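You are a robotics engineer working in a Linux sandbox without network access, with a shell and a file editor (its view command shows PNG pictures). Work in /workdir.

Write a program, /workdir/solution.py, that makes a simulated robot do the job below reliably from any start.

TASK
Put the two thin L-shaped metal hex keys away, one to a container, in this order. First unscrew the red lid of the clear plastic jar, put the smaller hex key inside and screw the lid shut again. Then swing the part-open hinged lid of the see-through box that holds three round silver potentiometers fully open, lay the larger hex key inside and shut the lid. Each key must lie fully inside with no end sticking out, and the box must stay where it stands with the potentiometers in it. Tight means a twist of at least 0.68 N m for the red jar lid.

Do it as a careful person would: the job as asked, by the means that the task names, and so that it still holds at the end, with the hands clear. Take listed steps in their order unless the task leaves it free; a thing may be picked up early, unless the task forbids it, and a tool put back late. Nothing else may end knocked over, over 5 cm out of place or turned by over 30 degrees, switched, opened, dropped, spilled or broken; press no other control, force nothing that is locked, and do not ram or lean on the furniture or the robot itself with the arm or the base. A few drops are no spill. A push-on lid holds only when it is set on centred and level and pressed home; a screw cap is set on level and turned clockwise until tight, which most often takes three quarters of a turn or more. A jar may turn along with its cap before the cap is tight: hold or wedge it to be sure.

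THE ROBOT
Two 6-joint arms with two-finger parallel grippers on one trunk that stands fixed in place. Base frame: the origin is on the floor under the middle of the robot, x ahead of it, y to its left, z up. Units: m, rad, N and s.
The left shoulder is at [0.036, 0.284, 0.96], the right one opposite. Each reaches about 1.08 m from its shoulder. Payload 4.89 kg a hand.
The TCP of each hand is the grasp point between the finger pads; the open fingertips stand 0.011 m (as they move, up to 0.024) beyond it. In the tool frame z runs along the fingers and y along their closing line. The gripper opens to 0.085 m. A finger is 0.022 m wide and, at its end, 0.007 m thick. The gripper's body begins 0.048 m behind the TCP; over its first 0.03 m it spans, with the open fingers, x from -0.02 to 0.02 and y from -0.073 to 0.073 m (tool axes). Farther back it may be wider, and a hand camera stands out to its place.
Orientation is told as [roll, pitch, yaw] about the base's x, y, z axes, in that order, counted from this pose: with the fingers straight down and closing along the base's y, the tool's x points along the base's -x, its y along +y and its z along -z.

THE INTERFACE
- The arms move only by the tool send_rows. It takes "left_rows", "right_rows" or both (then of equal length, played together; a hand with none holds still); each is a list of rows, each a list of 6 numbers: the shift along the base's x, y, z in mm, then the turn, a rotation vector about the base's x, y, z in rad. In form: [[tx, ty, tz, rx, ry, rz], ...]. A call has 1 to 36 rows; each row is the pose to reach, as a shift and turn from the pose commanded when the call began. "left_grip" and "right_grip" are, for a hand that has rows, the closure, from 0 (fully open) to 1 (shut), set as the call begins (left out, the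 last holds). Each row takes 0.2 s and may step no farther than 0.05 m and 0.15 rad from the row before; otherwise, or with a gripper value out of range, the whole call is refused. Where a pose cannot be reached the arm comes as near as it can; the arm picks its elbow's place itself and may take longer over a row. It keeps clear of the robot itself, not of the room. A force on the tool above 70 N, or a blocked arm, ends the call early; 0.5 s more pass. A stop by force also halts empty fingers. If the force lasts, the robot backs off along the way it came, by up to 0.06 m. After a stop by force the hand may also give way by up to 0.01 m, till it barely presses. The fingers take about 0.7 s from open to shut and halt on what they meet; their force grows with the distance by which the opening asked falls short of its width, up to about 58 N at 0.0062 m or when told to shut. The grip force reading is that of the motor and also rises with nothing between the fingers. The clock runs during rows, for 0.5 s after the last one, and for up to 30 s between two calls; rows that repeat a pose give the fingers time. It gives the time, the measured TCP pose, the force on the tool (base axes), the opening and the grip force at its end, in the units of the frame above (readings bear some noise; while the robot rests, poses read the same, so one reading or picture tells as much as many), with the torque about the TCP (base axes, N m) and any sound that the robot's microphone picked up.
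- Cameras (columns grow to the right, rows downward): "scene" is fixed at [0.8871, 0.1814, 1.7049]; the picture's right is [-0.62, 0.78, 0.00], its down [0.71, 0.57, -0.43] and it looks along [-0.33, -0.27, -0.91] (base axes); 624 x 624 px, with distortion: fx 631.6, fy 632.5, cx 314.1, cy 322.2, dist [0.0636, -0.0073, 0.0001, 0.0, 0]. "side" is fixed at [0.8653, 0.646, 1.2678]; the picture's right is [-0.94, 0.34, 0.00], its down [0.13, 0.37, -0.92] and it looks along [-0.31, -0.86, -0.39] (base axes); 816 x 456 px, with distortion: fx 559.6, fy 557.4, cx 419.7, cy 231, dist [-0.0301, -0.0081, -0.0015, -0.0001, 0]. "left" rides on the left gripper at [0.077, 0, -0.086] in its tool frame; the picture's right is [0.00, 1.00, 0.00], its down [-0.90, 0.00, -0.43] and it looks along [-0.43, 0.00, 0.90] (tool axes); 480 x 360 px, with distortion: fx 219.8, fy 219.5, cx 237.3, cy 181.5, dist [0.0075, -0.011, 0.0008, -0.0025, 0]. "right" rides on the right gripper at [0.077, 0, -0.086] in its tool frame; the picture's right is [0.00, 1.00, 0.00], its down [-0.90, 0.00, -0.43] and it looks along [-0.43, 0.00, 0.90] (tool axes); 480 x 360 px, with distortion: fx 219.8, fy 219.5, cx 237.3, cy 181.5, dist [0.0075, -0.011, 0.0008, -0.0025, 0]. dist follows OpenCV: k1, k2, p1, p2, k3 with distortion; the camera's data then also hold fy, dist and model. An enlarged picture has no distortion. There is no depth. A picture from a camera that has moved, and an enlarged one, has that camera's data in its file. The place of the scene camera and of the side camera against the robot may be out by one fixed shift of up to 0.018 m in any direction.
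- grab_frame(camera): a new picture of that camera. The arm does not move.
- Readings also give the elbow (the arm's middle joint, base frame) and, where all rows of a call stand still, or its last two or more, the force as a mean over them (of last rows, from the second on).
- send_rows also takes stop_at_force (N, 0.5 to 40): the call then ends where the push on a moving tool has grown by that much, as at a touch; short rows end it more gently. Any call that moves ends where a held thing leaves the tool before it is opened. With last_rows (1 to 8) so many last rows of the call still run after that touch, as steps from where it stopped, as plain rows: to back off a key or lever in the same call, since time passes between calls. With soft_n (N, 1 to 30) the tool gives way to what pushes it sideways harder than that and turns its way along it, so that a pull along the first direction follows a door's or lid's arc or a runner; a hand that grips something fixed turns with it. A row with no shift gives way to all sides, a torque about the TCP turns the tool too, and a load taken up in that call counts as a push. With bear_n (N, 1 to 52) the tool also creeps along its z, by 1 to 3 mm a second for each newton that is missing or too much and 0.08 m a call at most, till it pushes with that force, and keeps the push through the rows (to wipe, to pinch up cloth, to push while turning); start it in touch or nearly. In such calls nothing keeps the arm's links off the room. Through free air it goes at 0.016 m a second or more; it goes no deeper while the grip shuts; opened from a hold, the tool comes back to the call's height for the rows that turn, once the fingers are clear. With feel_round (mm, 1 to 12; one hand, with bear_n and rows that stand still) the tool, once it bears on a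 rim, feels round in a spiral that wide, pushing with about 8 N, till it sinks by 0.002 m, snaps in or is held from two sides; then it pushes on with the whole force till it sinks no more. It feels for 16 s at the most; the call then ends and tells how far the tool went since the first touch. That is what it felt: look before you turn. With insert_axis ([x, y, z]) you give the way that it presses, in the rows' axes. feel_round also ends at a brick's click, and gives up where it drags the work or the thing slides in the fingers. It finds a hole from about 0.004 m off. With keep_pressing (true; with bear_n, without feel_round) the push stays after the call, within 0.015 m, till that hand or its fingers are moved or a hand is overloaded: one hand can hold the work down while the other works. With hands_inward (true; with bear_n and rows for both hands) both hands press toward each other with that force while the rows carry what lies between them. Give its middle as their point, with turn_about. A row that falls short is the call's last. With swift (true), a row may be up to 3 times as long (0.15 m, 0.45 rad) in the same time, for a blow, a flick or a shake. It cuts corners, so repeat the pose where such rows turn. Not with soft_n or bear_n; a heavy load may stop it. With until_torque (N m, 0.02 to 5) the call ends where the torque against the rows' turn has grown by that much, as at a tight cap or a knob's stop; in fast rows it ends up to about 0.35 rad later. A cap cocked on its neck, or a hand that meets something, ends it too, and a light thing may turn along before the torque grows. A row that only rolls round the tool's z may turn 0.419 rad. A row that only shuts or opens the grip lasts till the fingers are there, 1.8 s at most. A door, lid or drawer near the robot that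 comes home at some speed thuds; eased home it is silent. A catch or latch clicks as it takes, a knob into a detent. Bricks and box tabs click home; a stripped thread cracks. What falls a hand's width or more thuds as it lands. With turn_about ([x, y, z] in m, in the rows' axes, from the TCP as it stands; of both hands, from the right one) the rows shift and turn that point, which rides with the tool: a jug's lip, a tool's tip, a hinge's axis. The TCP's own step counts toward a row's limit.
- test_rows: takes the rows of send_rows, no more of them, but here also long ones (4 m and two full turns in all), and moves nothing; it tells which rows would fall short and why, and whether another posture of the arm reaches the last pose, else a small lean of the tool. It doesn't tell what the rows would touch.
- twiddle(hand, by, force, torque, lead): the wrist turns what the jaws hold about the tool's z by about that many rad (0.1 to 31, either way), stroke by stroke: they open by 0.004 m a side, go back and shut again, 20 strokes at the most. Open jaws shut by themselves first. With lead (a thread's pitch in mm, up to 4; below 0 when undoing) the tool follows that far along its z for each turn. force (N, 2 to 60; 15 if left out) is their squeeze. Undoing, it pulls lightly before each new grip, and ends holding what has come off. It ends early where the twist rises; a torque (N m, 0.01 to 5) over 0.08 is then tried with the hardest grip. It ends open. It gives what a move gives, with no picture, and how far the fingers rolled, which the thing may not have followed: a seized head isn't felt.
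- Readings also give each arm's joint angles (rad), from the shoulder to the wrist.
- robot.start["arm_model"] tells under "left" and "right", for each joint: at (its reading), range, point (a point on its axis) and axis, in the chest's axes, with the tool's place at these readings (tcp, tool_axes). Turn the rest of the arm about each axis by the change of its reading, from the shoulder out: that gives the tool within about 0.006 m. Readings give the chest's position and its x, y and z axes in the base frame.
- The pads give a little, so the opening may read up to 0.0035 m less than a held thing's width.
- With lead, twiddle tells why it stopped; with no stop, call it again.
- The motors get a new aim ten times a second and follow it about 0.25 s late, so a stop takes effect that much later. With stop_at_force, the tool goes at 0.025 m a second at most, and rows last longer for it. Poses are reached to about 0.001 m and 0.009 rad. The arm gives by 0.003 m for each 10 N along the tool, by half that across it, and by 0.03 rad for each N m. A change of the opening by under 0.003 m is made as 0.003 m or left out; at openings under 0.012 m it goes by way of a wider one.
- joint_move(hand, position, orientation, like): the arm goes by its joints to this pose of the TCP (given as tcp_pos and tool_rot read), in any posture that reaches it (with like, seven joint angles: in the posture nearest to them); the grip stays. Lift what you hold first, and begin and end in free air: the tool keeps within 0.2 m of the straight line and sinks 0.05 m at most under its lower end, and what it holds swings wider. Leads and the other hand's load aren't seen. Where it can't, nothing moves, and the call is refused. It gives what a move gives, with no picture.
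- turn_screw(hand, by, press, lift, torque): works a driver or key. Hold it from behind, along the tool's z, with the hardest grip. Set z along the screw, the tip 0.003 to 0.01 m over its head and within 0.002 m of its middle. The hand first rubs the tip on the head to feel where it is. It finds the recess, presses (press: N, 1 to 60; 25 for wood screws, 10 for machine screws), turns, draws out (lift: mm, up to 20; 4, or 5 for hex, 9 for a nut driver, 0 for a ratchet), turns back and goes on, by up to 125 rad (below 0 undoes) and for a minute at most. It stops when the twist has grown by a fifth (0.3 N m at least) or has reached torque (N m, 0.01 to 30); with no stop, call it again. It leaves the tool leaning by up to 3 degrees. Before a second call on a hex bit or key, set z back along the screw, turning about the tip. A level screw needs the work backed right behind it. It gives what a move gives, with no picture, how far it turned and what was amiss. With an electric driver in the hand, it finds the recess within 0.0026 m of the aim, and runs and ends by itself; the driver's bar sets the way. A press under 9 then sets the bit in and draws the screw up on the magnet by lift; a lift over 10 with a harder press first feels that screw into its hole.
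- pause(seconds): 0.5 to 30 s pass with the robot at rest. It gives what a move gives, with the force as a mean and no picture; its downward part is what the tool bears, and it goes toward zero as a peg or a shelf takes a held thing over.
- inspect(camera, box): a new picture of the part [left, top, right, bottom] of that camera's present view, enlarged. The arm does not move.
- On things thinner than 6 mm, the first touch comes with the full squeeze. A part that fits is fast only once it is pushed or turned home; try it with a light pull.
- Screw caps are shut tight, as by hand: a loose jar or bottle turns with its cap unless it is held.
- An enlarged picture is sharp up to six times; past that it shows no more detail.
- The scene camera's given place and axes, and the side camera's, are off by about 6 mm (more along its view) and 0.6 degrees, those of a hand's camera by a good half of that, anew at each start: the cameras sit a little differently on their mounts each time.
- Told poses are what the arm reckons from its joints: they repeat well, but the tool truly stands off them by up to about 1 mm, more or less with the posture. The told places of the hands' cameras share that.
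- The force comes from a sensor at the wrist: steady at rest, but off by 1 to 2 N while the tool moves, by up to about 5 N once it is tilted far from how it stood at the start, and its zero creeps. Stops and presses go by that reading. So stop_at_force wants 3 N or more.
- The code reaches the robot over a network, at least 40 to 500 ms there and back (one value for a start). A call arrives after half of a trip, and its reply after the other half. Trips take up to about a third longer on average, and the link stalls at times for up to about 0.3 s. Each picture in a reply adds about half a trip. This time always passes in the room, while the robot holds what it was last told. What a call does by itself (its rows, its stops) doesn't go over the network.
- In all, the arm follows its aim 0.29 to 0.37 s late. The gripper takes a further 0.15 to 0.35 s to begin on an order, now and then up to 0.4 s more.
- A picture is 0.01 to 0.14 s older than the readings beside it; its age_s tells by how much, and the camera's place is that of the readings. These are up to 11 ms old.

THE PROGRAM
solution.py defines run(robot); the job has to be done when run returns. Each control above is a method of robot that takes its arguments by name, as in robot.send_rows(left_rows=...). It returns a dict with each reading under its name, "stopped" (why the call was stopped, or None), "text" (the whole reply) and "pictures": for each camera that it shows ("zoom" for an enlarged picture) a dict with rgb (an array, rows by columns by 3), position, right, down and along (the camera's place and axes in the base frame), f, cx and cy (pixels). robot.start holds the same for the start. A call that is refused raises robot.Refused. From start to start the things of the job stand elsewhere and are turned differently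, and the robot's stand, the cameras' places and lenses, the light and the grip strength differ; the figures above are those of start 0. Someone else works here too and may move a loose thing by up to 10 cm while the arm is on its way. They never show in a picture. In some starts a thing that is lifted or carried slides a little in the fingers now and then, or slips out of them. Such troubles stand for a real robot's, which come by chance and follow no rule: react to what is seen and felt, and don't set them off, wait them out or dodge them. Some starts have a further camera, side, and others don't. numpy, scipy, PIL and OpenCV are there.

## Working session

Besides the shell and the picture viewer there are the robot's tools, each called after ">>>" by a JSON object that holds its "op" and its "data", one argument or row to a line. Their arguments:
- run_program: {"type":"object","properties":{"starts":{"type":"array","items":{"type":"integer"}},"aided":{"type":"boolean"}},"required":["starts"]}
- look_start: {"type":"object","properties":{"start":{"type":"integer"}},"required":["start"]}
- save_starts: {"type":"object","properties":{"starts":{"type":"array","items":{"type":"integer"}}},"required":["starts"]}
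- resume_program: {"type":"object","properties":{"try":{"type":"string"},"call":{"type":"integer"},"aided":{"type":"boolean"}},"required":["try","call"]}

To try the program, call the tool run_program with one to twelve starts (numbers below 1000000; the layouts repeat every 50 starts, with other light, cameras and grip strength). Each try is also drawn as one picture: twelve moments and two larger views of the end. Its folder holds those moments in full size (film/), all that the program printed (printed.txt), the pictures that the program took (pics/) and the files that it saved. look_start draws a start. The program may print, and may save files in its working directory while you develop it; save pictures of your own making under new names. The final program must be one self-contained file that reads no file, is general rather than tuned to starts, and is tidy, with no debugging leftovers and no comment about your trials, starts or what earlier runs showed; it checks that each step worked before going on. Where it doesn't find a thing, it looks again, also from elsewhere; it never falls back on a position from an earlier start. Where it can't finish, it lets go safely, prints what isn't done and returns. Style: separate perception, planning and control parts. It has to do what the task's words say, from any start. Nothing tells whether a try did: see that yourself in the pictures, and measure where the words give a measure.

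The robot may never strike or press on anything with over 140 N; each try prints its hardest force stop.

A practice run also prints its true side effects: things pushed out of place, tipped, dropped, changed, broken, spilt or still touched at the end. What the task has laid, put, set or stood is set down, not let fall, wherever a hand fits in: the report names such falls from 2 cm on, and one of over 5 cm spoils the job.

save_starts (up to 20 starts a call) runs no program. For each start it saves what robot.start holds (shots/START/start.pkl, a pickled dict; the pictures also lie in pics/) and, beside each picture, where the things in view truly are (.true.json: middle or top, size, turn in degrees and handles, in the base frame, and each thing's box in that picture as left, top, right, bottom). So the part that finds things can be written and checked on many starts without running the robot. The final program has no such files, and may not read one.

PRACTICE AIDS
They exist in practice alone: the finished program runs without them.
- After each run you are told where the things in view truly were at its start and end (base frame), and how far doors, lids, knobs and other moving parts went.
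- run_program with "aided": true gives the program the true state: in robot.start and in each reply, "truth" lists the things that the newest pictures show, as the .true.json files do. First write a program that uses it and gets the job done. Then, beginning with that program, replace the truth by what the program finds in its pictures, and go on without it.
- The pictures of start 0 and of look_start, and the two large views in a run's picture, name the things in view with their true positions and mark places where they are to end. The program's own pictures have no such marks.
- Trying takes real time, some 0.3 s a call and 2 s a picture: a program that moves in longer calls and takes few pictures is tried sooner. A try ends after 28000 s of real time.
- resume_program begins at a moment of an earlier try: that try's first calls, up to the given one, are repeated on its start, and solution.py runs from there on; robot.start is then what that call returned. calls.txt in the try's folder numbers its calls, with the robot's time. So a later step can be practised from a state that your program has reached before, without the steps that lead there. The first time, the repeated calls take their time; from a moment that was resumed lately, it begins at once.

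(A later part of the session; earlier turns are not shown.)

```bash
cd /workdir && cat dev/mock.py dev/mockx.py dev/world.py dev/off.py dev/rec.py dev/build.py dev/tr.py; ls runs | tail -60; ls
```

```text
# kinematic stand-in for the robot and the sights: tests planners and control flow offline
exec(open('/workdir/dev/world.py').read())
import traceback
class Mock:
    class Refused(Exception): pass
    def __init__(s,n):
        rig,s.T=world(n); s.start=rig.robot.start; s.r={k:v for k,v in s.start.items() if k!='pictures'}
        s.P={k:a.pose for k,a in rig.arms.items()}; s.chain={k:a.chain for k,a in rig.arms.items()}; s.w={'left':0.085,'right':0.085}; s.held={'left':None,'right':None}
        T=s.T; T.lid=T.jar+SHUT_JAR_HEIGHT*UP; s.turned=4.7; s.n=0; s.tq=0; s.inside={}
    def out(s,stopped=None):
        s.n+=1
        for k,p in s.P.items():
            s.r[k+'_tcp_pos']=p.p; s.r[k+'_tool_rot']=Rotation.from_matrix(p.R@TOOL_DOWN).as_euler('xyz'); s.r[k+'_width']=s.w[k]; s.r[k+'_ft_torque']=[0,0,s.tq]
        return {**s.r,'stopped':stopped,'text':''}
    def joint_move(s,hand,position,orientation,like):
        s.P[hand]=Pose(np.array(position),Rotation.from_euler('xyz',orientation).as_matrix()@TOOL_DOWN); return s.out()
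    def send_rows(s,**kw):
        k='left' if 'left_rows' in kw else 'right'; rows=np.array(kw[k+'_rows']); T=s.T; p0=s.P[k]; stopped=None
        assert 1<=len(rows)<=36,len(rows)
        R=[turn(r[3:]) for r in np.vstack([np.zeros(6),rows])]
        assert length(np.diff(np.vstack([np.zeros(3),rows[:,:3]]),axis=0)).max()<=50
        for a,b in zip(R,R[1:]):
            v=turn_vector(b@a.T); assert length(v)<=0.15 or (length(np.cross(v,p0.R[:,2]))<0.003 and length(v)<0.419),v
        if k+'_grip' in kw:
            w=(1-kw[k+'_grip'])*0.085; h=s.held[k]
            if w>s.w[k] and h:
                s.held[k]=None; s.tq=0
                if isinstance(h,tuple) and isinstance(h[0],KeySize):
                    key=T.keys[h[0]]
                    if key.middle[2]>0.872: s.inside[h[0]]=key; T.keys.pop(h[0])
            elif w<s.w[k]:
                if p0.R[2,2]>-0.5 and apart(p0.p,T.jar)<0.008: w=0.0796; s.held[k]='jar'
                elif length(p0.p-T.lid)<0.008: w=0.073; s.held[k]=('lid',T.lid-p0.p)
                elif w==0:
                    for size,key in T.keys.items():
                        if length(key.line()-p0.apply([0,0,0.023])).min()<0.012:
                            ways=[key.pose.R@heading(a) for a in(0.,KEY_BEND)]; sk=min((wrap(2*(bearing(p0.R[:,0])-bearing(x)))/2 for x in ways),key=abs)
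                            c=key.line()[abs(p0.local(key.line())[:,1]).argmin()]
                            kp=Pose(c+about_z(sk)@(key.pose.p-c),about_z(sk)@key.pose.R)
                            w=size.thick; s.held[k]=(size,p0.inverse().times(kp))
            s.w[k]=w
        h=s.held[k]
        for r in rows:
            p=Pose(p0.p+r[:3]/1000,turn(r[3:])@p0.R)
            if 'stop_at_force' in kw:
                low=p.apply(hand_points(s.w[k]))[:,2].min(); floor=0.86
                if h and h[0]=='lid': low=p.p[2]+h[1][2]-LID_HEIGHT; floor=0.86+(0.0735 if apart(p.p,T.jar)<0.01 else 0)
                elif apart(p.p,T.box.pose.p)<0.04 and not h: floor=0.898
                if low<floor and r[2]<0: p=p.shifted((floor-low)*UP); stopped='touch'
            if h and h[0]=='lid' and apart(p.p,T.jar)<0.01 and p.p[2]<0.96:
                d=-turn_vector(p.R@s.P[k].R.T)[2]; s.turned=max(0,s.turned+d); s.tq=max(0,(s.turned-4.7)*20)*(d>=0)
                if 'until_torque' in kw and s.tq>0.5: stopped='tight'; s.turned=4.72
            s.P[k]=p
            if stopped: break
        if h and h[0]=='lid': T.lid=p.p+h[1]
        elif isinstance(h,tuple): T.keys[h[0]]=T.keys[h[0]]._replace(pose=p.times(h[1]))
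        return s.out(stopped)
class FV: 
    def __init__(s,*a): pass
PF=Job.push_flap
def patch(m):
    T=m.T; g=globals()
    def sv(rig):
        for arm in rig.arms.values():
            arm.set_opening(0.02)
            for pose in [park_pose(arm)]+survey_poses(arm)+[park_pose(arm)]: arm.follow(thinned(sweep(arm,pose),0.04))
        return T.ground
    g['survey']=sv; Rig.close_up=lambda *a:None
    def truth(sight):
        if sight is JAR: return Round(T.lid,True) if T.jar_covered else Round(T.jar+RING_HEIGHT*UP,False)
        if sight is LOOSE_LID: return None if T.jar_covered else Round(T.lid,True)
        if sight is BOX: return T.box
        return T.keys.get(sight.size)
    def place(f): return f.centre if isinstance(f,Round) else f.pose.p if isinstance(f,Box) else f.middle
    def spots(self,sight,views): f=truth(sight); return [] if f is None else [lift(place(f),0.86)]
    def glance(self,arm,sight,p): f=truth(sight); return f if f is not None and apart(place(f),p)<0.025 else None
    def pf(self,arm,poses):
        PF(self,arm,poses); T.box=T.box._replace(angle=FLAP_OPEN if poses[-1].p[0]>poses[0].p[0] else 0.0)
    Job.push_flap=pf
    Lookout._spots=spots; Lookout.glance=glance
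    if os.path.exists('/workdir/dev/mockx.py'): exec(open('/workdir/dev/mockx.py').read(),{**g,'m':m})
import builtins
if __name__=='__main__':
  for n in (map(int,sys.argv[1:]) if sys.argv[1:] else range(50)):
    m=Mock(n); patch(m); t=time.time(); lines=[]
    print=lambda *a: lines.append(' '.join(map(str,a)))
    try: run(m); res=''
    except Exception as e: res=traceback.format_exc()[-500:] if not isinstance(e,Trouble) else 'TROUBLE %s in %s'%(e,[f.name for f in traceback.extract_tb(e.__traceback__)][2:])
    builtins.print(n,m.n,'calls %.0fs'%(time.time()-t),len(m.inside),'%.0f'%math.degrees(m.T.box.angle),res,[l for l in lines if 'rouble' in l or 'not done' in l.lower()] or '')
KeySight.in_jar=lambda self,view,foot: SMALL_KEY in m.inside
# offline world for planner tests: truth layouts + a recorded ground shifted along
exec(open('/workdir/dev/off.py').read())
import json,copy
def base_ground():
    if os.path.exists('/tmp/ground.pkl'): 
        d=pickle.load(open('/tmp/ground.pkl','rb')); g=Ground.__new__(Ground); g.__dict__.update(d); g.sheet=Sheet(*WORK_AREA,0.004); return g
    cal=pickle.load(open('/tmp/cal.pkl','rb')); run='013_start33'
    corr={c:Pose(*v) for c,v in cal[run][0].items()}
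    V=load(run,corr); S=[v for v in V if v.tag=='survey']; g=Ground((S[0:2],S[3:5],S[5:7]),cal[run][1])
    g.strike(np.array([0.82,-0.17]),0.06); g.strike(np.array([0.82,0.03]),0.08); g.height=0.86; g.bare|=(g.tops==0)&(apart(g.sheet.points(0),[0.82,-0.07])<0.18)&(g.inset(g.sheet.points(0))>0)&(g.sheet.points(0)[...,0]<0.92)
    d=dict(g.__dict__); d.pop('sheet'); d['_front_edge']=tuple(d['_front_edge']); pickle.dump(d,open('/tmp/ground.pkl','wb')); return g
G0=base_ground()
class FakeRobot:
    def __init__(s,st): s.start=st
def world(s):
    st=pickle.load(open(f'/workdir/shots/{s}/start.pkl','rb')); T={}
    for f in glob.glob(f'/workdir/shots/{s}/pics/*.true.json'):
        for t in json.load(open(f))['things']: T[t['name']]=t
    J=lift(T['plastic jar']['centre'],0.86); d=J[:2]-[0.82,-0.17]
    g=copy.copy(G0); sh=np.round(d/0.004).astype(int); g.tops=np.roll(G0.tops,sh,(0,1)); g.bare=np.roll(G0.bare,sh,(0,1)); g._front_edge=(0,G0._front_edge[1]+d[0]); g.tops[:30]=0
    L=Layout(g); L.jar=J; L.box=Box(Pose(lift(T['clear parts box']['centre'],0.86),np.eye(3)),radians(49.7),np.array([[0.003,y,0] for y in(-POT_PITCH,0,POT_PITCH)]))
    for size,off in((SMALL_KEY,(14.5,6.5)),(LARGE_KEY,(22.7,8))):
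        t=T[size.name]; R=about_z(radians(t['yaw']+147)); L.keys[size]=Key(size,1,Pose(lift(np.array(t['centre'])-R@np.array([*off,0])/1000,0.86+size.thick/2),R))
    return Rig(FakeRobot(st)),L
import sys,glob,os,pickle,time
sys.path.insert(0,'/workdir/dev')
from build import build
from mont import mont
_names=sorted(os.path.basename(f)[:-3] for f in glob.glob('/workdir/src/*.py'))
open('/tmp/sol_off.py','w').write(build(_names,out=None))
exec(compile(open('/tmp/sol_off.py').read(),'/tmp/sol_off.py','exec'))
np.set_printoptions(precision=4,suppress=True,linewidth=200)
IDENT=Pose(np.zeros(3),np.eye(3))
def load(run,corr=None):
    log=pickle.load(open(f'/workdir/runs/{run}/log.pkl','rb')); out=[]
    for e in log:
        for c,p in e['pictures'].items():
            if 'rgb' not in p: continue
            cam=e['kw'].get('camera',c); st=e['state']; hand=(); tool=None
            if cam in('left','right'):
                tool=Pose(np.array(st[cam+'_tcp_pos']),Rotation.from_euler('xyz',st[cam+'_tool_rot']).as_matrix()@TOOL_DOWN)
                hand=[tool.apply(x) for x in hand_silhouette(max(0,st[cam+'_width']))]
                p={**p,'position':tool.apply(CAMERA_IN_TOOL)}
            v=View(cam,p,(corr or {}).get(cam,IDENT),hand); v.tag=e['tag'] or 'start'; v.truth=e['truth']; v.call=e['call']; v.tool=tool; v.state=st
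            out.append(v)
    return out
def bgr(a): return np.ascontiguousarray(np.clip(a,0,255).astype(np.uint8)[...,::-1])
def topview(a): return np.ascontiguousarray(a[::-1,::-1])
RUNS12=[f'012_start{s}' for s in (8,10,22,26,43,47,15,48,36,11,17,25)]
RUNS13=[f'013_start{s}' for s in (3,27,33,20,42,45)]
def getlog(run):
    run=str(run)
    if '_' not in run: run=os.path.basename(sorted(glob.glob(f'/workdir/runs/*_start{run}'))[-1])
    return pickle.load(open(f'/workdir/runs/{run}/log.pkl','rb'))
def toolpose(st,side): return Pose(np.array(st[side+'_tcp_pos']),Rotation.from_euler('xyz',st[side+'_tool_rot']).as_matrix()@TOOL_DOWN)
def load2(run):
    log,ex=getlog(run); out={}; corr={c:Pose(*v) for c,v in ex.get('corr',{}).items()}
    for e in log:
        for c,p in e['pictures'].items():
            cam=e['kw'].get('camera',c); st=e['state']; hand=(); tool=None; p={**p,'rgb':cv2.imdecode(p['rgb'],1)}
            if cam in('left','right'):
                tool=toolpose(st,cam); hand=[tool.apply(x) for x in hand_silhouette(max(0,st[cam+'_width']))]
                p={**p,'position':tool.apply(CAMERA_IN_TOOL)}
            v=View(cam,p,corr.get(cam,IDENT),hand); v.tag=e['tag']; v.truth=e['truth']; v.call=e['call']; v.tool=tool; v.state=st
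            out[e['call'] or cam]=v
    L=None
    if 'ground' in ex:
        g=Ground.__new__(Ground); g.__dict__.update(ex['ground']); g.height=float(g.height); g.sheet=Sheet(*WORK_AREA,0.004); L=Layout(g)
    return out,L
def show(views,size=400,cols=3,out='/tmp/m.png'):
    ims=[]
    for v in views:
        im=bgr(v.rgb) if hasattr(v,'rgb') else v
        im=cv2.resize(im,(size,size),interpolation=cv2.INTER_AREA)
        if hasattr(v,'call'): cv2.putText(im,f'{v.call} {v.camera}',(5,18),0,0.6,(255,0,0),2)
        ims.append(im)
    while len(ims)%cols: ims.append(ims[0]*0)
    cv2.imwrite(out,np.vstack([np.hstack(ims[i:i+cols]) for i in range(0,len(ims),cols)]))
def boxviews():
    out=[]
    for d,h,a in pickle.load(open('/tmp/boxviews.pkl','rb')):
        v=View.__new__(View); v.__dict__.update(d); v.told=Pose(*v.told); v.correction=Pose(*v.correction); out.append((v,h,a))
    return out

# ---- development wrapper (never part of the final file) ----
import pickle as _pk, traceback as _tb, builtins as _bi
_out=[]
def print(*a):
    _out.append('#%d '%_R[0].n+' '.join(str(x) for x in a))
_R=[None]
class _Rec:
    def __init__(s, robot):
        s._r=robot; s.Refused=robot.Refused; s.start={k:v for k,v in robot.start.items() if k!='truth'}; s.truth={}; s.log=[]; s.state={}; s.n=0; s.tag=None; _R[0]=s
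        s._see('start',{},robot.start)
    def _see(s,name,kw,o):
        for x in o.get('truth') or []:
            n=x['name']
            if n in ('volume potentiometer','potentiometer shaft'): continue
            s.truth[n]=x
        s.state.update({k:v for k,v in o.items() if k not in('pictures','truth','text')})
        import sys
        f=sys._getframe(); st=[]
        while f:
            if f.f_code.co_name not in('call','_see','_send','<listcomp>','<genexpr>','<module>','run','__init__','_run') and f.f_globals is globals(): st.append(f.f_code.co_name)
            f=f.f_back
        keep=name in('inspect','grab_frame','start')
        s.log.append(dict(call=s.n,name=name,kw={k:(v if 'rows' not in k else (len(v),v[-1])) for k,v in kw.items()},state={k:v for k,v in s.state.items() if k!='arm_model'},truth=dict(s.truth),tag='/'.join(st[::-1]),text=o.get('text','')[:1500],
             pictures={c:{k:(v if k!='rgb' else cv2.imencode('.jpg',v,[1,97,cv2.IMWRITE_JPEG_SAMPLING_FACTOR,cv2.IMWRITE_JPEG_SAMPLING_FACTOR_444])[1]) for k,v in p.items()} for c,p in (o.get('pictures') or {}).items() if keep}))
    def __getattr__(s,name):
        f=getattr(s._r,name)
        def call(**kw):
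            s.n+=1
            o=f(**kw); s._see(name,kw,o); return {k:v for k,v in o.items() if k!='truth'}
        return call
_run=run; _cal=calibrate; _extra={}
def calibrate(*a):
    r=_cal(*a); _extra['corr']={k:tuple(v) for k,v in r[0].items()}; _extra['height']=r[1]; return r
_Ground=Ground.__init__
def _gi(s,*a):
    _Ground(s,*a); _extra['ground']={k:(tuple(v) if k=='_front_edge' else np.copy(v)) for k,v in s.__dict__.items() if k!='sheet'}
Ground.__init__=_gi
def run(robot):
    r=_Rec(robot)
    try: _run(r)
    except Exception:
        _out.append(_tb.format_exc()); _bi.print('CRASH',_out[-1][-400:])
    finally:
        _pk.dump((r.log,_extra),open('log.pkl','wb')); open('out.txt','w').write('\n'.join(_out)+'\n')
import sys
def build(names,out='/workdir/solution.py',extra=()):
    parts=[open(f'/workdir/src/{n}.py').read().strip('\n') for n in names]+[open(f'/workdir/dev/{n}.py').read().strip('\n') for n in extra]
    s=''
    for i,p in enumerate(parts): s+=p+'\n\n\n'
    s=s.rstrip('\n')+'\n'
    if out: open(out,'w').write(s)
    return s
if __name__=='__main__':
    import glob,os
    names=sorted(os.path.basename(f)[:-3] for f in glob.glob('/workdir/src/*.py'))
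    s=build(names,extra=sys.argv[1:]); compile(s,'solution.py','exec'); print(len(s.split('\n')),'lines')
# usage: tr.py run first last  -> compact trace of calls
import sys,pickle,glob,os,numpy as np
run=sys.argv[1]
if '_' not in run: run=os.path.basename(sorted(glob.glob(f'/workdir/runs/*_start{run}'))[-1])
log,ex=pickle.load(open(f'/workdir/runs/{run}/log.pkl','rb'))
a,b=(int(sys.argv[2]),int(sys.argv[3])) if len(sys.argv)>3 else (0,10**6)
short={'plastic jar':'J','red jar lid':'L','small hex key':'s','large hex key':'K','clear parts box':'B','clear box lid':'F'}
def tv(t): return (t['now'],) if 'now' in t else (*[round(1000*x) for x in t['centre']],t.get('yaw'),t.get('tilt'))
prev={}; side='left'
for e in log:
    ch=''
    for n,k in short.items():
        if n in e['truth']:
            v=tv(e['truth'][n])
            if k in prev and prev[k]!=v: ch+=f' {k}{v}'.replace(', ',',')
            prev[k]=v
    if not a<=e['call']<=b: continue
    kw=dict(e['kw']); st=e['state']
    for s in('left','right'):
        if s+'_rows' in kw or kw.get('hand')==s: side=s
    n=kw.pop(side+'_rows',(0,))[0]; [kw.pop(k,None) for k in('box','like','position','orientation','hand')]
    tag='/'.join(x for x in e['tag'].split('/') if x not in('follow','_travel','_find','nudge','move','close_up','attempt'))[-46:]
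    o=f"{e['call']} {tag} "
    if e['name'] in('inspect','grab_frame'): o+='PIC '+kw['camera']
    elif e['name']!='start':
        o+=f"{side[0]}{n} {[round(1000*x,1) for x in st[side+'_tcp_pos']]} y{np.degrees(st[side+'_tool_rot'][2]):.0f} w{1000*st[side+'_width']:.1f}".replace(', ',',')
        F=st[side+'_force']; T=st[side+'_ft_torque']
        if np.linalg.norm(F)>2.5: o+=f' F{[round(x) for x in F]}'.replace(', ',',')
        if abs(T[2])>0.1: o+=f' T{T[2]:.2f}'
        if st.get('stopped'): o+=' STOP '+st['stopped'][:40]
        o+=''.join(' ['+l[:60]+']' for l in e.get('text','').split('\n') if any(w in l for w in ('sound','heard','click','thud','crack')))
    if len(sys.argv)>3 or ch or 'STOP' in o or '[s' in o: print(o+ch)
004_start0
005_start0
006_start0
007_start0
008_start0
009_start0
010_start0
011_start8
012_start10
012_start11
012_start15
012_start17
012_start22
012_start25
012_start26
012_start36
012_start43
012_start47
012_start48
012_start8
013_start20
013_start27
013_start3
013_start33
013_start42
013_start45
014_start0
015_start0
016_start0
017_start0
018_start1
018_start10
018_start2
018_start3
018_start4
018_start5
018_start6
018_start7
018_start8
018_start9
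019_start1
019_start7
020_start4
020_start7
021_start4
dev
pics
runs
shots
solution.py
src
start0
```

View /workdir/start0/pics/000_scene.png

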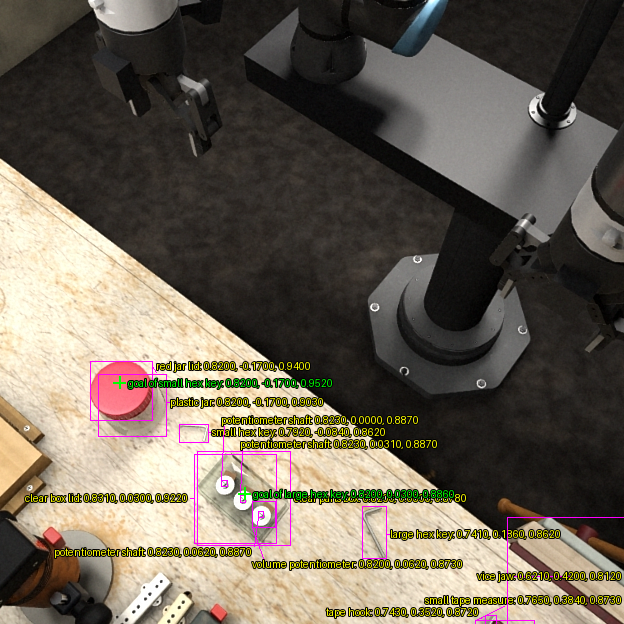

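```bash
cd /workdir && python dev/tr.py 017_start0 60 203 | cut -c1-170
```

```text
60 hieve/open_jar/unscrew/grip_across/set_opening r1 [820.0,-169.7,949.0] y-76 w74.1
61 achieve/open_jar/unscrew r15 [819.5,-170.0,950.1] y20 w74.1 L(820,-170,942,6.0,0)
62 achieve/open_jar/unscrew/set_opening r1 [820.1,-169.3,949.6] y20 w85.0
63 achieve/open_jar/unscrew r7 [820.0,-169.3,949.7] y-76 w85.0
64 hieve/open_jar/unscrew/grip_across/set_opening r1 [820.0,-169.3,950.1] y-76 w73.3
65 achieve/open_jar/unscrew r15 [819.7,-170.1,951.0] y21 w73.3 F[-3,-1,4] J(821,-170,903,-90.0,0) L(821,-170,943,102.0,0)
66 achieve/open_jar/unscrew/set_opening r1 [819.5,-170.4,951.0] y21 w84.6 J(820,-170,903,-90.0,0) L(820,-170,943,102.0,0)
67 achieve/open_jar/unscrew r7 [819.9,-169.2,949.9] y-76 w84.6
68 hieve/open_jar/unscrew/grip_across/set_opening r1 [820.0,-169.2,950.3] y-76 w72.9
69 achieve/open_jar/unscrew r15 [819.7,-170.2,951.1] y21 w72.9 J(821,-170,903,-90.0,0) L(821,-170,944,-162.0,0)
70 achieve/open_jar/unscrew/set_opening r1 [820.3,-169.6,951.2] y21 w85.0 J(820,-170,903,-90.0,0) L(820,-170,943,-161.0,0)
71 achieve/open_jar/unscrew r7 [820.1,-169.7,951.3] y-76 w85.0
72 hieve/open_jar/unscrew/grip_across/set_opening r1 [820.1,-169.6,951.4] y-76 w73.7 L(820,-170,944,-162.0,0)
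73 achieve/open_jar/unscrew r15 [820.0,-169.4,952.2] y20 w73.7 J(821,-170,903,-90.0,0) L(821,-170,944,-66.0,0)
74 achieve/open_jar/unscrew r8 [819.9,-169.4,965.9] y20 w73.7 J(820,-170,903,-90.0,0) L(821,-169,958,-66.0,0)
75 achieve/open_jar/take_lid r5 [819.8,-169.4,985.8] y20 w73.7 L(821,-169,978,-66.0,0)
76 achieve/open_jar/lay_lid_aside/go r17 [738.3,-312.2,902.6] y20 w73.7 L(739,-312,895,-66.0,0)
77 achieve/open_jar/lay_lid_aside/set_down r4 [737.6,-311.2,884.2] y20 w73.7 L(738,-311,876,-66.0,0)
78 eve/open_jar/lay_lid_aside/set_down/touch_down r8 [737.9,-311.4,877.0] y20 w73.7 STOP stopped in row 6 (right hand): the force L(739,-311,869,-66.0,0)
79 ve/open_jar/lay_lid_aside/set_down/set_opening r1 [737.9,-311.5,877.0] y20 w85.0 L(739,-311,869,-65.0,0)
80 achieve/open_jar/lay_lid_aside/set_down r5 [737.6,-311.3,917.2] y20 w85.0
81 achieve/open_jar/unflip/park r18 [449.7,-450.6,1199.5] y0 w85.0
82 achieve/open_jar/unflip/set_opening l1 [817.2,-166.6,898.6] y153 w85.0 F[-5,-1,-1] T0.46
83 achieve/open_jar/unflip l7 [757.7,-135.2,916.7] y153 w85.0 F[-5,-1,-2] T0.44
84 achieve/open_jar/unflip l8 [663.6,-85.1,1109.8] y153 w85.0 F[-6,0,-2] T0.41
85 achieve/open_jar/unflip/change_posture l0 [449.9,449.8,1199.8] y0 w85.0
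86 achieve/jar_is_open/jar/_face/go r20 [850.4,-159.8,1078.2] y18 w85.0
87 achieve/jar_is_open/jar/glance PIC right
88 achieve/jar_is_open/loose_lid/_face/go r9 [797.8,-302.7,1007.7] y9 w85.0
89 achieve/jar_is_open/loose_lid/glance PIC right
90 achieve/small_key_is_stowed/jar/_face/go r9 [849.2,-160.1,1077.8] y18 w85.0
91 achieve/small_key_is_stowed/jar/glance PIC right
92 achieve/stow_small_key/take_key/key/_face/go r11 [850.1,-95.1,1011.7] y-15 w85.0
93 achieve/stow_small_key/take_key/key/glance PIC right
94 achieve/stow_small_key/take_key/set_opening r1 [850.1,-95.1,1011.8] y-15 w19.9
95 achieve/stow_small_key/take_key/go r14 [795.2,-95.6,933.3] y-56 w19.9
96 achieve/stow_small_key/take_key/glance PIC right
97 achieve/stow_small_key/take_key r3 [793.8,-95.8,909.2] y-56 w19.5
98 achieve/stow_small_key/take_key/pinch r4 [793.4,-94.5,890.3] y-56 w19.9
99 hieve/stow_small_key/take_key/pinch/touch_down r8 [793.5,-94.7,883.9] y-56 w19.5 STOP stopped in row 6 (right hand): the force
100 achieve/stow_small_key/take_key/pinch r2 [793.5,-94.6,884.0] y-56 w19.9
101 ieve/stow_small_key/take_key/pinch/set_opening r1 [793.5,-94.6,884.0] y-56 w3.5 s(794,-83,862,157.0,0)
102 achieve/stow_small_key/take_key/pinch r6 [793.5,-94.6,909.4] y-56 w3.5 s(794,-83,887,157.0,0)
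103 achieve/stow_small_key/go r13 [816.0,-179.9,981.6] y-60 w3.5 s(817,-168,959,153.0,0)
104 achieve/stow_small_key/glance PIC right
105 achieve/stow_small_key PIC right
106 achieve/stow_small_key/let_in r11 [816.1,-179.7,945.4] y-60 w3.5 s(817,-168,923,153.0,0)
107 achieve/stow_small_key/let_in r7 [819.7,-170.0,927.0] y-60 w3.5 s(820,-159,905,153.0,0)
108 achieve/stow_small_key/let_in/set_opening r1 [819.7,-170.1,927.4] y-60 w10.1 s(820,-159,866,154.0,0)
109 achieve/stow_small_key/let_in r8 [815.6,-180.2,991.8] y-60 w10.1
110 achieve/small_key_is_stowed/jar/_face/go r19 [849.8,-159.5,1077.7] y18 w10.1
111 achieve/small_key_is_stowed/jar/glance PIC right
112 achieve/jar_is_shut/jar/glance PIC right
113 achieve/shut_jar/hold_jar/flip/park r20 [449.8,-449.9,1200.0] y0 w10.1
114 achieve/shut_jar/hold_jar/flip/change_posture l0 [663.0,-87.5,1115.1] y152 w85.0 F[-5,0,-1] T0.43
115 achieve/shut_jar/hold_jar/set_opening l1 [663.0,-87.5,1115.0] y152 w85.0 F[-5,0,-2] T0.38
116 achieve/shut_jar/hold_jar/go l11 [756.7,-136.2,916.9] y153 w85.0 F[-5,0,-2] T0.45
117 achieve/shut_jar/hold_jar/glance PIC left
118 achieve/shut_jar/hold_jar l2 [757.6,-135.4,916.8] y151 w85.0 F[-5,0,-1] T0.45
119 achieve/shut_jar/hold_jar l16 [817.4,-167.3,897.7] y152 w85.0 F[-6,0,-2] T0.42
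120 ieve/shut_jar/hold_jar/grip_across/set_opening l1 [817.3,-167.2,897.9] y152 w79.6 F[-6,0,-2] T0.43 J(820,-171,903,-90.0,0)
121 achieve/shut_jar/hold_jar/jar/_face/go r20 [850.6,-158.4,1078.1] y18 w10.1 J(820,-170,903,-90.0,0) s(821,-159,866,154.0,0)
122 achieve/shut_jar/hold_jar/jar/glance PIC right
123 achieve/shut_jar/loose_lid/_face/go r9 [798.2,-302.2,1006.9] y9 w10.1 J(820,-171,903,-90.0,0) s(820,-159,866,154.0,0)
124 achieve/shut_jar/loose_lid/glance PIC right
125 achieve/shut_jar/set_opening r1 [798.2,-302.1,1007.0] y9 w85.0 s(821,-159,866,154.0,0)
126 achieve/shut_jar/go r8 [738.3,-311.0,912.8] y20 w85.0 s(820,-159,866,154.0,0)
127 achieve/shut_jar/glance PIC right
128 achieve/shut_jar/come_down r7 [738.4,-310.7,877.6] y20 w85.0
129 achieve/shut_jar/grip_across/set_opening r1 [738.4,-310.6,877.8] y20 w73.7 F[0,0,3] L(738,-311,869,-65.0,0)
130 achieve/shut_jar/take_lid r5 [738.4,-310.3,897.4] y20 w73.7 L(738,-311,889,-65.0,0)
131 achieve/shut_jar/go r24 [821.7,-169.9,981.4] y20 w73.7 J(820,-170,903,-90.0,0) L(822,-170,973,-65.0,0) s(821,-159,866,154.0,0)
132 achieve/shut_jar/go r2 [820.5,-169.9,975.3] y20 w73.7 L(820,-170,967,-65.0,0)
133 achieve/shut_jar PIC right L(820,-170,966,-65.0,0)
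134 achieve/shut_jar/seat_lid/touch_down r16 [820.6,-170.6,952.3] y20 w73.7 STOP stopped in row 14 (right hand): the forc L(820,-170,944,-65.0,0)
135 achieve/shut_jar/screw_on/set_opening r1 [820.6,-170.6,952.3] y20 w85.0
136 achieve/shut_jar/screw_on r2 [820.7,-169.0,951.6] y20 w85.0
137 ieve/shut_jar/screw_on/grip_across/set_opening r1 [820.6,-169.6,952.1] y20 w73.7 F[3,-2,2] s(820,-159,866,154.0,0)
138 achieve/shut_jar/screw_on r18 [820.4,-170.1,951.2] y-76 w73.7 F[0,-3,3] J(821,-170,903,-90.0,0) L(820,-169,943,-161.0,0) s(821,-158,866,154.0,0)
139 achieve/shut_jar/screw_on/set_opening r1 [820.3,-170.6,951.2] y-76 w85.0 J(820,-171,903,-90.0,0) L(820,-170,943,-161.0,0) s(821,-159,866,154.0,0)
140 achieve/shut_jar/screw_on r13 [819.6,-168.5,950.3] y20 w85.0 J(820,-170,903,-90.0,0)
141 ieve/shut_jar/screw_on/grip_across/set_opening r1 [820.6,-169.2,951.3] y20 w72.9 F[3,-2,1] L(820,-170,942,-161.0,0) s(821,-158,866,154.0,0)
142 achieve/shut_jar/screw_on r18 [820.4,-169.5,950.5] y-76 w72.9 F[2,-3,0] J(821,-169,903,-90.0,0) L(820,-169,942,103.0,0)
143 achieve/shut_jar/screw_on/set_opening r1 [820.2,-170.7,950.5] y-76 w85.0 J(820,-171,903,-90.0,0) L(820,-170,942,103.0,0) s(821,-159,866,154.0,0)
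144 achieve/shut_jar/screw_on r13 [820.0,-167.3,948.6] y20 w85.0 J(820,-170,903,-90.0,0)
145 ieve/shut_jar/screw_on/grip_across/set_opening r1 [820.9,-168.4,950.4] y20 w73.3 F[2,-4,3] J(820,-169,903,-90.0,0) L(820,-169,941,103.0,0) s(820,-158,866,154.0,0)
146 achieve/shut_jar/screw_on r18 [820.3,-169.7,950.0] y-43 w73.3 T-0.82 STOP stopped in row 13 (right hand): the torq L(820,-169,941,39.0,0) s(820,-158,866,155.0,0)
147 achieve/shut_jar/tighten/set_opening r1 [820.6,-169.4,950.0] y-41 w84.6 J(820,-169,903,-91.0,0) L(820,-169,941,38.0,0) s(820,-158,866,153.0,0)
148 achieve/shut_jar/tighten/rest r3 [820.6,-169.5,950.0] y-41 w84.6
149 hieve/shut_jar/tighten/grip_across/set_opening r1 [820.7,-169.4,950.3] y-41 w72.9
150 achieve/shut_jar/tighten r2 [820.7,-169.6,950.3] y-43 w72.9 F[-2,0,4] T0.70 J(820,-169,903,-92.0,0) L(820,-169,941,37.0,0) s(821,-158,866,152.0,0)
151 achieve/shut_jar/tighten r2 [820.6,-169.8,950.4] y-44 w72.9 T0.85 J(820,-169,903,-93.0,0) L(820,-169,941,36.0,0) s(820,-158,866,152.0,0)
152 achieve/shut_jar/tighten r2 [820.6,-169.8,950.4] y-46 w72.9 T0.92 L(820,-169,941,34.0,0) s(821,-158,866,152.0,0)
153 achieve/shut_jar/tighten r2 [821.0,-169.3,950.1] y-48 w72.9 T1.00 L(820,-169,941,32.0,0) s(821,-158,866,151.0,0)
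154 achieve/shut_jar/tighten r2 [820.7,-169.5,950.2] y-49 w72.9 T1.09 L(820,-169,941,30.0,0)
155 achieve/shut_jar/set_opening r1 [820.8,-169.0,949.9] y-51 w85.0 J(820,-169,903,-91.0,0) L(820,-169,941,32.0,0) s(820,-158,866,153.0,0)
156 achieve/shut_jar r5 [820.7,-169.1,989.9] y-51 w85.0
157 achieve/shut_jar/unflip/park r20 [450.1,-450.0,1199.5] y-0 w85.0
158 achieve/shut_jar/unflip/set_opening l1 [816.9,-165.6,898.0] y153 w85.0 F[-5,0,-1] T0.43 J(820,-169,903,-92.0,0) s(820,-157,866,153.0,0)
159 achieve/shut_jar/unflip l7 [758.2,-132.8,915.7] y153 w85.0 F[-5,0,-2] T0.39
160 achieve/shut_jar/unflip l8 [665.1,-81.3,1110.2] y153 w85.0 F[-5,0,-2] T0.38
161 achieve/shut_jar/unflip/change_posture l0 [449.8,450.1,1199.7] y-0 w85.0
162 achieve/jar_is_shut/jar/_face/go r20 [850.7,-159.7,1077.9] y18 w85.0
163 achieve/jar_is_shut/jar/glance PIC right
164 achieve/box_is_open/box/_face/go/park r20 [449.0,-450.2,1200.4] y-0 w85.0
165 achieve/box_is_open/box/_face/go l22 [823.6,30.3,1032.7] y-27 w85.0
166 achieve/box_is_open/box/glance PIC left
167 achieve/open_box/push_flap/set_opening l1 [823.6,30.4,1032.9] y-27 w0.0
168 achieve/open_box/push_flap/go l13 [743.7,32.1,945.5] y-1 w0.0 F[-3,-3,-2] T0.34
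169 achieve/open_box/push_flap l24 [834.4,31.8,964.1] y-1 w0.0 F[-3,-2,-2] T0.25 F(120.0,)
170 achieve/open_box/push_flap l3 [817.3,31.5,979.1] y-1 w0.0 F[-2,-2,-3] T0.31
171 achieve/box_is_open/box/_face/go l13 [849.2,17.9,1029.2] y-27 w0.0
172 achieve/box_is_open/box/glance PIC left
173 achieve/large_key_is_stowed/box/glance PIC left
174 achieve/stow_large_key/take_key/key/_face/go l10 [802.6,166.1,971.0] y-19 w0.0
175 achieve/stow_large_key/take_key/key/glance PIC left
176 achieve/stow_large_key/take_key/set_opening l1 [802.6,166.0,971.1] y-19 w19.9
177 achieve/stow_large_key/take_key/go l19 [750.5,185.4,933.9] y66 w19.9
178 achieve/stow_large_key/take_key/glance PIC left
179 achieve/stow_large_key/take_key l3 [748.2,183.9,908.9] y66 w19.9
180 achieve/stow_large_key/take_key/pinch l4 [748.8,184.3,890.9] y66 w19.9
181 hieve/stow_large_key/take_key/pinch/touch_down l8 [748.5,184.4,884.6] y66 w19.9 STOP stopped in row 6 (left hand): the force 
182 achieve/stow_large_key/take_key/pinch l2 [748.5,184.4,884.6] y66 w19.9
183 ieve/stow_large_key/take_key/pinch/set_opening l1 [748.5,184.5,884.9] y66 w4.3 K(741,186,862,-83.0,1)
184 achieve/stow_large_key/take_key/pinch l6 [748.6,184.4,910.0] y66 w4.3 K(740,186,888,-83.0,1)
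185 achieve/stow_large_key/go l24 [800.1,81.4,962.5] y-47 w4.3 K(805,86,940,164.0,1)
186 achieve/stow_large_key/go l13 [810.1,30.9,931.8] y-100 w4.3 K(818,29,909,111.0,1)
187 achieve/stow_large_key/glance PIC left
188 achieve/stow_large_key PIC left
189 achieve/stow_large_key/let_in l5 [810.7,30.1,917.9] y-100 w4.3 K(818,28,896,111.0,0)
190 achieve/stow_large_key/let_in/set_opening l1 [810.7,30.1,917.9] y-100 w10.1 K(816,25,874,98.0,31)
191 achieve/stow_large_key/let_in l4 [810.4,30.2,941.6] y-100 w10.1
192 achieve/large_key_is_stowed/box/_face/go l18 [850.0,19.1,1029.1] y-27 w10.1
193 achieve/large_key_is_stowed/box/glance PIC left
194 achieve/box_is_shut/box/glance PIC left
195 achieve/shut_box/push_flap/set_opening l1 [850.0,19.1,1029.0] y-27 w0.0
196 achieve/shut_box/push_flap/go l9 [903.7,31.1,998.5] y-0 w0.0
197 achieve/shut_box/push_flap l24 [808.9,31.8,953.1] y-0 w0.0 F(30.2,)
198 achieve/shut_box/push_flap l5 [801.2,32.0,934.5] y-0 w0.0 F(8.9,)
199 achieve/shut_box/touch_down l11 [801.1,32.0,925.8] y-0 w0.0 STOP stopped in row 8 (left hand): the force  [heard: thud] F(-0.0,)
200 achieve/shut_box l5 [800.8,32.1,965.5] y-0 w0.0
201 achieve/box_is_shut/box/_face/go l9 [850.4,18.4,1028.7] y-27 w0.0
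202 achieve/box_is_shut/box/glance PIC left
203 park l23 [450.1,449.4,1200.4] y0 w0.0
```

```bash
cd /workdir && cat dev/exp2.py dev/exp3.py; ls runs/018_start3 runs/020_start4; cat runs/018_start3/printed.txt | head -30; cat runs/018_start9/out.txt
```

```text
# ---- experiment: deep grip against fingertip pinch ----
def _run(robot):
    job=Job(robot); job.look.everything(); L=job.layout; M=job.mover; arm=job.rig.arms['right']
    job.achieve('open the jar', job.jar_is_open, job.open_jar)
    def state():
        k=robot.truth['small hex key']; return (1000*arm.pose.local(k['centre'])).round(0).astype(int).tolist()+[k['tilt'],round(1000*arm.opening,1)]
    deep_n=0; tip_n=0
    for attempt in range(14):
        if deep_n>=14: break
        try:
            g=job.take_key(SMALL_KEY,[arm]); tip_n+=1
            best=None
            for a in np.radians(np.arange(-180,180,15)):
                kp=Pose(L.lid+0.014*heading(a)+0.0015*UP,about_z(a)); lay=kp.times(g.held.pose.inverse())
                deep=Pose(L.lid+0.05*heading(a)+(0.0015+0.0244-0.012)*UP,lay.R)
                m=margin_of(arm,M.relief('lid'),stack([lay,deep]),hand_points(0.012)).min()
                c=margin_cost(m)+0.2*length(turn_vector(lay.R@arm.pose.R.T))+5*max(0,0.06-L.ground.inset(deep.p))*5
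                if best is None or c<best[0]: best=c,lay,deep
            _,lay,deep=best
            M.go(arm,lay.shifted(0.01*UP)); arm.touch_down(0.014); arm.set_opening(0.012); arm.load=arm.load[:0]
            print('tip carry kept')
            arm.nudge(0.005*UP); arm.move(Pose(lift(deep.p,arm.pose.p[2]),deep.R),0.005); arm.move(deep,0.005)
            while deep_n<14:
                arm.set_opening(0.0); deep_n+=1
                held=g.held._replace(pose=deep.inverse().times(lay.times(g.held.pose))); job.grasp=g._replace(held=held); arm.load=held.line()
                seq=[state()]
                arm.nudge(0.015*UP,step=0.006); seq.append(state())
                spots=free_spots(M.relief(),L.lid+np.array([0.02,0.22,0]),0.05)
                far=Pose(lift(spots[0],deep.p[2]+0.015),about_z(0.5*(-1)**deep_n)@deep.R)
                try:
                    M.go(arm,far); seq.append(state())
                    M.go(arm,deep.shifted(0.015*UP)); seq.append(state())
                    arm.move(deep,0.004); seq.append(state())
                finally:
                    print('deep','LOST' if arm.opening<0.001 else 'kept',round(apart(far.p,deep.p),2),[s for i,s in enumerate(seq) if i==0 or max(abs(np.array(s)-seq[0]))>1.5])
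                if arm.opening<0.001: raise Trouble('lost')
                arm.set_opening(0.012); arm.load=arm.load[:0]; job.grasp=None
                arm.nudge(0.03*UP,step=0.01); arm.move(deep,0.008)
        except Trouble as t:
            print('trouble',str(t)[:100])
            for _ in range(3):
                try: job.recover(); break
                except Trouble as t: print('again',str(t)[:90])
def _run(robot):
    rig=Rig(robot)
    for side,ys in (('left',(0.2,0.4)),('right',(-0.2,-0.3))):
        arm=rig.arms[side]
        for y in ys:
            arm.move(Pose(np.array([0.55,y,1.25]),hand_axes(0.0,radians(80))),0.03); rig.picture(side)
        arm.move(park_pose(arm),0.03)
runs/018_start3:
calls.txt
film
film.png
log.pkl
out.txt
pics
printed.txt
solution.py

runs/020_start4:
calls.txt
film
film.png
log.pkl
out.txt
pics
printed.txt
solution.py
#51 holder sees [-4.6  2.7 89. ]
#89 Done: open the jar.
#96 hover look 3.2
#104 jar from above None
#104 Trouble with "put the small key into the jar": the jar is not where it was.
#116 hover look 0.8
#124 jar from above None
#124 Trouble with "put the small key into the jar": the jar is not where it was.
#136 hover look 1.7
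#144 jar from above None
#144 Trouble with "put the small key into the jar": the jar is not where it was.
#156 hover look 0.6
#164 jar from above None
#164 Trouble with "put the small key into the jar": the jar is not where it was.
Traceback (most recent call last):
  File "solution.py", line 1884, in achieve
    act()
    ~~~^^
  File "solution.py", line 1794, in stow_small_key
    raise Trouble('the jar is not where it was')
<run_path>.Trouble: the jar is not where it was

During handling of the above exception, another exception occurred:

Traceback (most recent call last):
  File "solution.py", line 1948, in run
    try: _run(r)
         ~~~~^^^
  File "solution.py", line 1906, in run
    Job(robot).run()
    ~~~~~~~~~~~~~~^^
  File "solution.py", line 1898, in run
    while steps and self.achieve(*steps[0]):
                    ~~~~~~~~~~~~^^^^^^^^^^^
  File "solution.py", line 1887, in achieve
    self.recover()
    ~~~~~~~~~~~~^^
  File "solution.py", line 1872, in recover
    self.free_hand(arm)
    ~~~~~~~~~~~~~~^^^^^
  File "solution.py", line 1855, in free_hand
    self.lay_key_aside(arm)
    ~~~~~~~~~~~~~~~~~~^^^^^
  File "solution.py", line 1749, in lay_key_aside
    self.mover.go(grasp.arm, lay.shifted(HOVER * UP))
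    ~~~~~~~~~~~~~^^^^^^^^^^^^^^^^^^^^^^^^^^^^^^^^^^^^
  File "solution.py", line 1404, in go
    self._travel(arm, goal, *without)
    ~~~~~~~~~~~~^^^^^^^^^^^^^^^^^^^^^
  File "solution.py", line 1395, in _travel
    raise Trouble(f'the {arm.side} hand did not get to {goal.p.round(3)}: {stopped}')
<run_path>.Trouble: the right hand did not get to [ 0.747 -0.248  0.911]: stopped in row 10 (right hand): the held thing left the tool; the commanded pose is now the measured one
```

```bash
cd /workdir && cat dev/slips.py; python dev/tr.py 020_start7 | cut -c1-170 | head -60
```

```text
import sys,pickle,glob,os,numpy as np
from scipy.spatial.transform import Rotation
np.set_printoptions(precision=1,suppress=True)
for run in sys.argv[1:]:
    if '_' not in run: run=os.path.basename(sorted(glob.glob(f'/workdir/runs/*_start{run}'))[-1])
    log,ex=pickle.load(open(f'/workdir/runs/{run}/log.pkl','rb'))
    for i,e in enumerate(log):
        st=e['state']
        if e['name']=='send_rows' and st.get('stopped') and 'left the tool' in st['stopped']:
            side='left' if 'left_rows' in e['kw'] else 'right'
            print(run,e['call'],e['tag'].split('/')[1:3],st['stopped'][:18],'of',e['kw'][side+'_rows'][0],'tcp',1000*np.array(st[side+'_tcp_pos']),'w',st[side+'_width'],'dt',round(st['t']-log[i-1]['state']['t'],1))
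            for n in('small hex key','large hex key','red jar lid'):
                seq=[tuple(round(1000*x) for x in f['truth'][n]['centre'])+(f['truth'][n].get('tilt'),) if n in f['truth'] else None for f in log[i-1:i+4]]
                if len(set(s for s in seq if s))>1: print('    ',n,seq)
51 ieve/open_jar/hold_jar/grip_across/set_opening l1 [816.2,-218.4,898.6] y150 w79.6 F[-3,-1,6] T0.33 J(820,-221,903,-90.0,0)
52 achieve/open_jar/hold_jar/jar/_face/go r19 [873.7,-245.8,1068.4] y-25 w20.4 J(820,-220,903,-90.0,0)
58 achieve/open_jar/unscrew r15 [819.7,-220.6,949.6] y18 w74.0 F[-3,-1,4] J(821,-220,903,-90.0,0) L(821,-220,942,6.0,0)
59 achieve/open_jar/unscrew/set_opening r1 [819.6,-220.6,949.6] y18 w85.2 L(821,-220,942,5.0,0)
60 achieve/open_jar/unscrew r7 [820.3,-220.3,949.0] y-78 w85.2 J(820,-220,903,-90.0,0) L(820,-220,942,5.0,0)
62 achieve/open_jar/unscrew r15 [820.0,-221.0,950.2] y18 w73.2 F[1,-3,2] J(821,-220,903,-90.0,0) L(821,-220,943,102.0,0)
63 achieve/open_jar/unscrew/set_opening r1 [820.3,-219.9,949.1] y18 w85.2 J(821,-221,903,-90.0,0) L(821,-221,943,101.0,0)
66 achieve/open_jar/unscrew r15 [819.9,-220.9,950.5] y18 w72.8 F[-2,-3,0] J(821,-220,903,-90.0,0) L(822,-220,944,-162.0,0)
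67 achieve/open_jar/unscrew/set_opening r1 [819.4,-221.4,950.5] y18 w85.2 J(820,-221,903,-90.0,0) L(820,-221,943,-162.0,0)
70 achieve/open_jar/unscrew r15 [819.9,-220.9,950.8] y18 w73.6 F[-2,-3,0] J(821,-220,903,-90.0,0) L(822,-220,944,-66.0,0)
71 achieve/open_jar/unscrew r8 [820.0,-220.2,964.8] y18 w73.6 J(821,-221,903,-90.0,0) L(821,-219,958,-66.0,0)
72 achieve/open_jar/take_lid r5 [819.7,-220.1,984.4] y18 w73.6 L(821,-219,977,-66.0,0)
73 achieve/open_jar/lay_lid_aside/go r24 [775.4,-371.9,906.2] y18 w73.6 J(820,-221,903,-90.0,0) L(777,-371,899,-66.0,0)
74 achieve/open_jar/lay_lid_aside/go r2 [774.5,-371.8,902.9] y18 w73.6 L(776,-371,896,-66.0,0)
75 achieve/open_jar/lay_lid_aside/set_down r4 [773.9,-372.2,883.9] y18 w73.6 L(776,-371,877,-66.0,0)
76 eve/open_jar/lay_lid_aside/set_down/touch_down r8 [773.4,-372.2,876.4] y18 w73.6 STOP stopped in row 6 (right hand): the force L(775,-371,869,-66.0,0)
88 take_key/key/_face/go r9 [759.0,-276.4,971.1] y12 w85.2 J(761,-192,903,-88.0,0)
96 take_key/pinch/touch_down r8 [696.5,-284.5,883.6] y168 w20.0 F[0,1,2] STOP stopped in row 6 (right hand): the force
98 take_key/pinch/set_opening r1 [696.5,-284.6,884.1] y168 w3.6 s(699,-291,862,21.0,2)
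99 take_key/pinch r6 [697.1,-284.7,908.5] y168 w3.6 s(699,-291,887,21.0,2)
100 go r13 [700.4,-288.8,956.7] y167 w0.0 STOP stopped in row 4 (right hand): the held  s(670,-325,862,-21.0,0)
116 take_key/pinch/touch_down r8 [671.8,-320.1,883.8] y126 w20.0 STOP stopped in row 6 (right hand): the force
118 take_key/pinch/set_opening r1 [671.8,-320.1,884.1] y126 w3.6 s(669,-326,862,-21.0,0)
119 take_key/pinch r6 [671.6,-319.9,909.2] y126 w3.6 s(669,-326,887,-21.0,0)
120 go r13 [752.9,-348.6,911.3] y135 w3.6 s(751,-355,889,-12.0,1)
121 touch_down r8 [753.0,-348.5,901.8] y135 w3.6 STOP stopped in row 8 (right hand): the force s(751,-355,880,-12.0,0)
126 set_opening r1 [739.4,-335.5,891.1] y135 w3.2 s(751,-355,880,-12.0,2)
127  r4 [739.2,-335.5,905.9] y135 w3.2 s(751,-355,895,-12.0,2)
128 go r18 [727.9,-131.3,926.9] y106 w3.2 F[-5,-2,40] J(782,-124,903,-140.0,1) s(729,-154,913,-41.0,4)
129 recover/free_hand/lay_key_aside/go r19 [736.8,-251.0,887.5] y46 w3.2 J(783,-124,903,-141.0,0) s(717,-261,873,-101.0,4)
130 recover/free_hand/lay_key_aside/go r5 [739.4,-250.0,908.6] y46 w3.2 s(719,-261,894,-101.0,3)
131 recover/free_hand/lay_key_aside/set_down r4 [738.7,-250.1,890.5] y46 w3.2 s(719,-261,876,-101.0,3)
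132 er/free_hand/lay_key_aside/set_down/touch_down r8 [739.0,-250.1,883.5] y46 w3.2 STOP stopped in row 6 (right hand): the force s(719,-261,869,-101.0,3)
133 r/free_hand/lay_key_aside/set_down/set_opening r1 [739.0,-250.1,883.6] y46 w20.0 s(720,-259,862,-105.0,0)
142 take_key/pinch/touch_down r8 [726.0,-260.9,883.4] y42 w20.0 STOP stopped in row 6 (right hand): the force
144 take_key/pinch/set_opening r1 [726.0,-260.9,883.6] y42 w3.6 s(719,-258,862,-105.0,0)
145 take_key/pinch r6 [725.9,-260.9,909.2] y42 w3.6 s(719,-258,887,-105.0,0)
146 go r14 [797.7,-349.1,911.3] y45 w3.6 s(790,-347,889,-102.0,0)
147 touch_down r8 [797.4,-349.0,901.7] y45 w3.6 STOP stopped in row 8 (right hand): the force s(790,-347,880,-102.0,0)
148 set_opening r1 [797.4,-349.0,901.9] y45 w12.0 L(776,-371,869,-66.0,0)
152 set_opening r1 [809.9,-335.5,891.1] y45 w3.2 L(775,-371,869,-66.0,0) s(790,-346,880,-102.0,0)
153  r4 [810.0,-335.8,906.0] y45 w3.2 s(790,-346,895,-102.0,0)
154 go r23 [728.4,-131.8,926.1] y74 w3.2 F[-4,-2,39] J(783,-124,903,-140.0,1) s(717,-151,914,-73.0,3)
155 recover/free_hand/lay_key_aside/go r14 [738.8,-252.3,888.9] y42 w3.2 J(784,-123,903,-140.0,0) s(718,-262,878,-105.0,3)
156 recover/free_hand/lay_key_aside/go r5 [740.4,-251.4,908.0] y42 w3.2 s(720,-261,897,-105.0,0)
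157 recover/free_hand/lay_key_aside/set_down r4 [740.7,-252.3,890.9] y42 w3.2 s(720,-262,879,-105.0,0)
158 er/free_hand/lay_key_aside/set_down/touch_down r8 [740.8,-252.1,883.6] y42 w3.2 STOP stopped in row 6 (right hand): the force s(720,-262,872,-105.0,0)
159 r/free_hand/lay_key_aside/set_down/set_opening r1 [740.8,-252.1,883.7] y42 w20.0 s(720,-260,862,-105.0,0)
168 take_key/pinch/touch_down r8 [726.6,-260.9,883.7] y42 w20.0 STOP stopped in row 6 (right hand): the force
170 take_key/pinch/set_opening r1 [726.6,-260.9,883.9] y42 w3.6 s(720,-259,862,-105.0,0)
171 take_key/pinch r6 [726.6,-261.3,908.9] y42 w3.6 s(719,-259,887,-105.0,0)
172 go r14 [797.7,-348.9,911.9] y45 w3.6 s(790,-347,890,-102.0,1)
173 touch_down r8 [797.4,-348.7,901.6] y45 w3.6 STOP stopped in row 8 (right hand): the force L(776,-371,869,-66.0,0) s(790,-347,880,-102.0,0)
178 set_opening r1 [810.2,-335.8,891.6] y45 w3.2 s(790,-347,880,-101.0,0)
179  r4 [809.9,-336.0,906.3] y45 w3.2 s(790,-347,895,-102.0,0)
180 go r23 [725.8,-131.9,906.4] y17 w3.2 s(703,-132,895,-130.0,0)
181 go r23 [810.3,-335.2,906.0] y45 w3.2 s(790,-346,891,-102.0,4)
182  r5 [810.8,-335.7,893.7] y45 w3.6 F[0,1,5] L(776,-372,869,-66.0,0) s(791,-346,880,-102.0,0)
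187  r4 [810.2,-335.9,906.4] y45 w3.2 s(791,-346,895,-102.0,0)
188 go r23 [809.1,-328.4,994.9] y46 w0.0 STOP stopped in row 6 (right hand): the held  s(819,-290,862,35.0,180)
```

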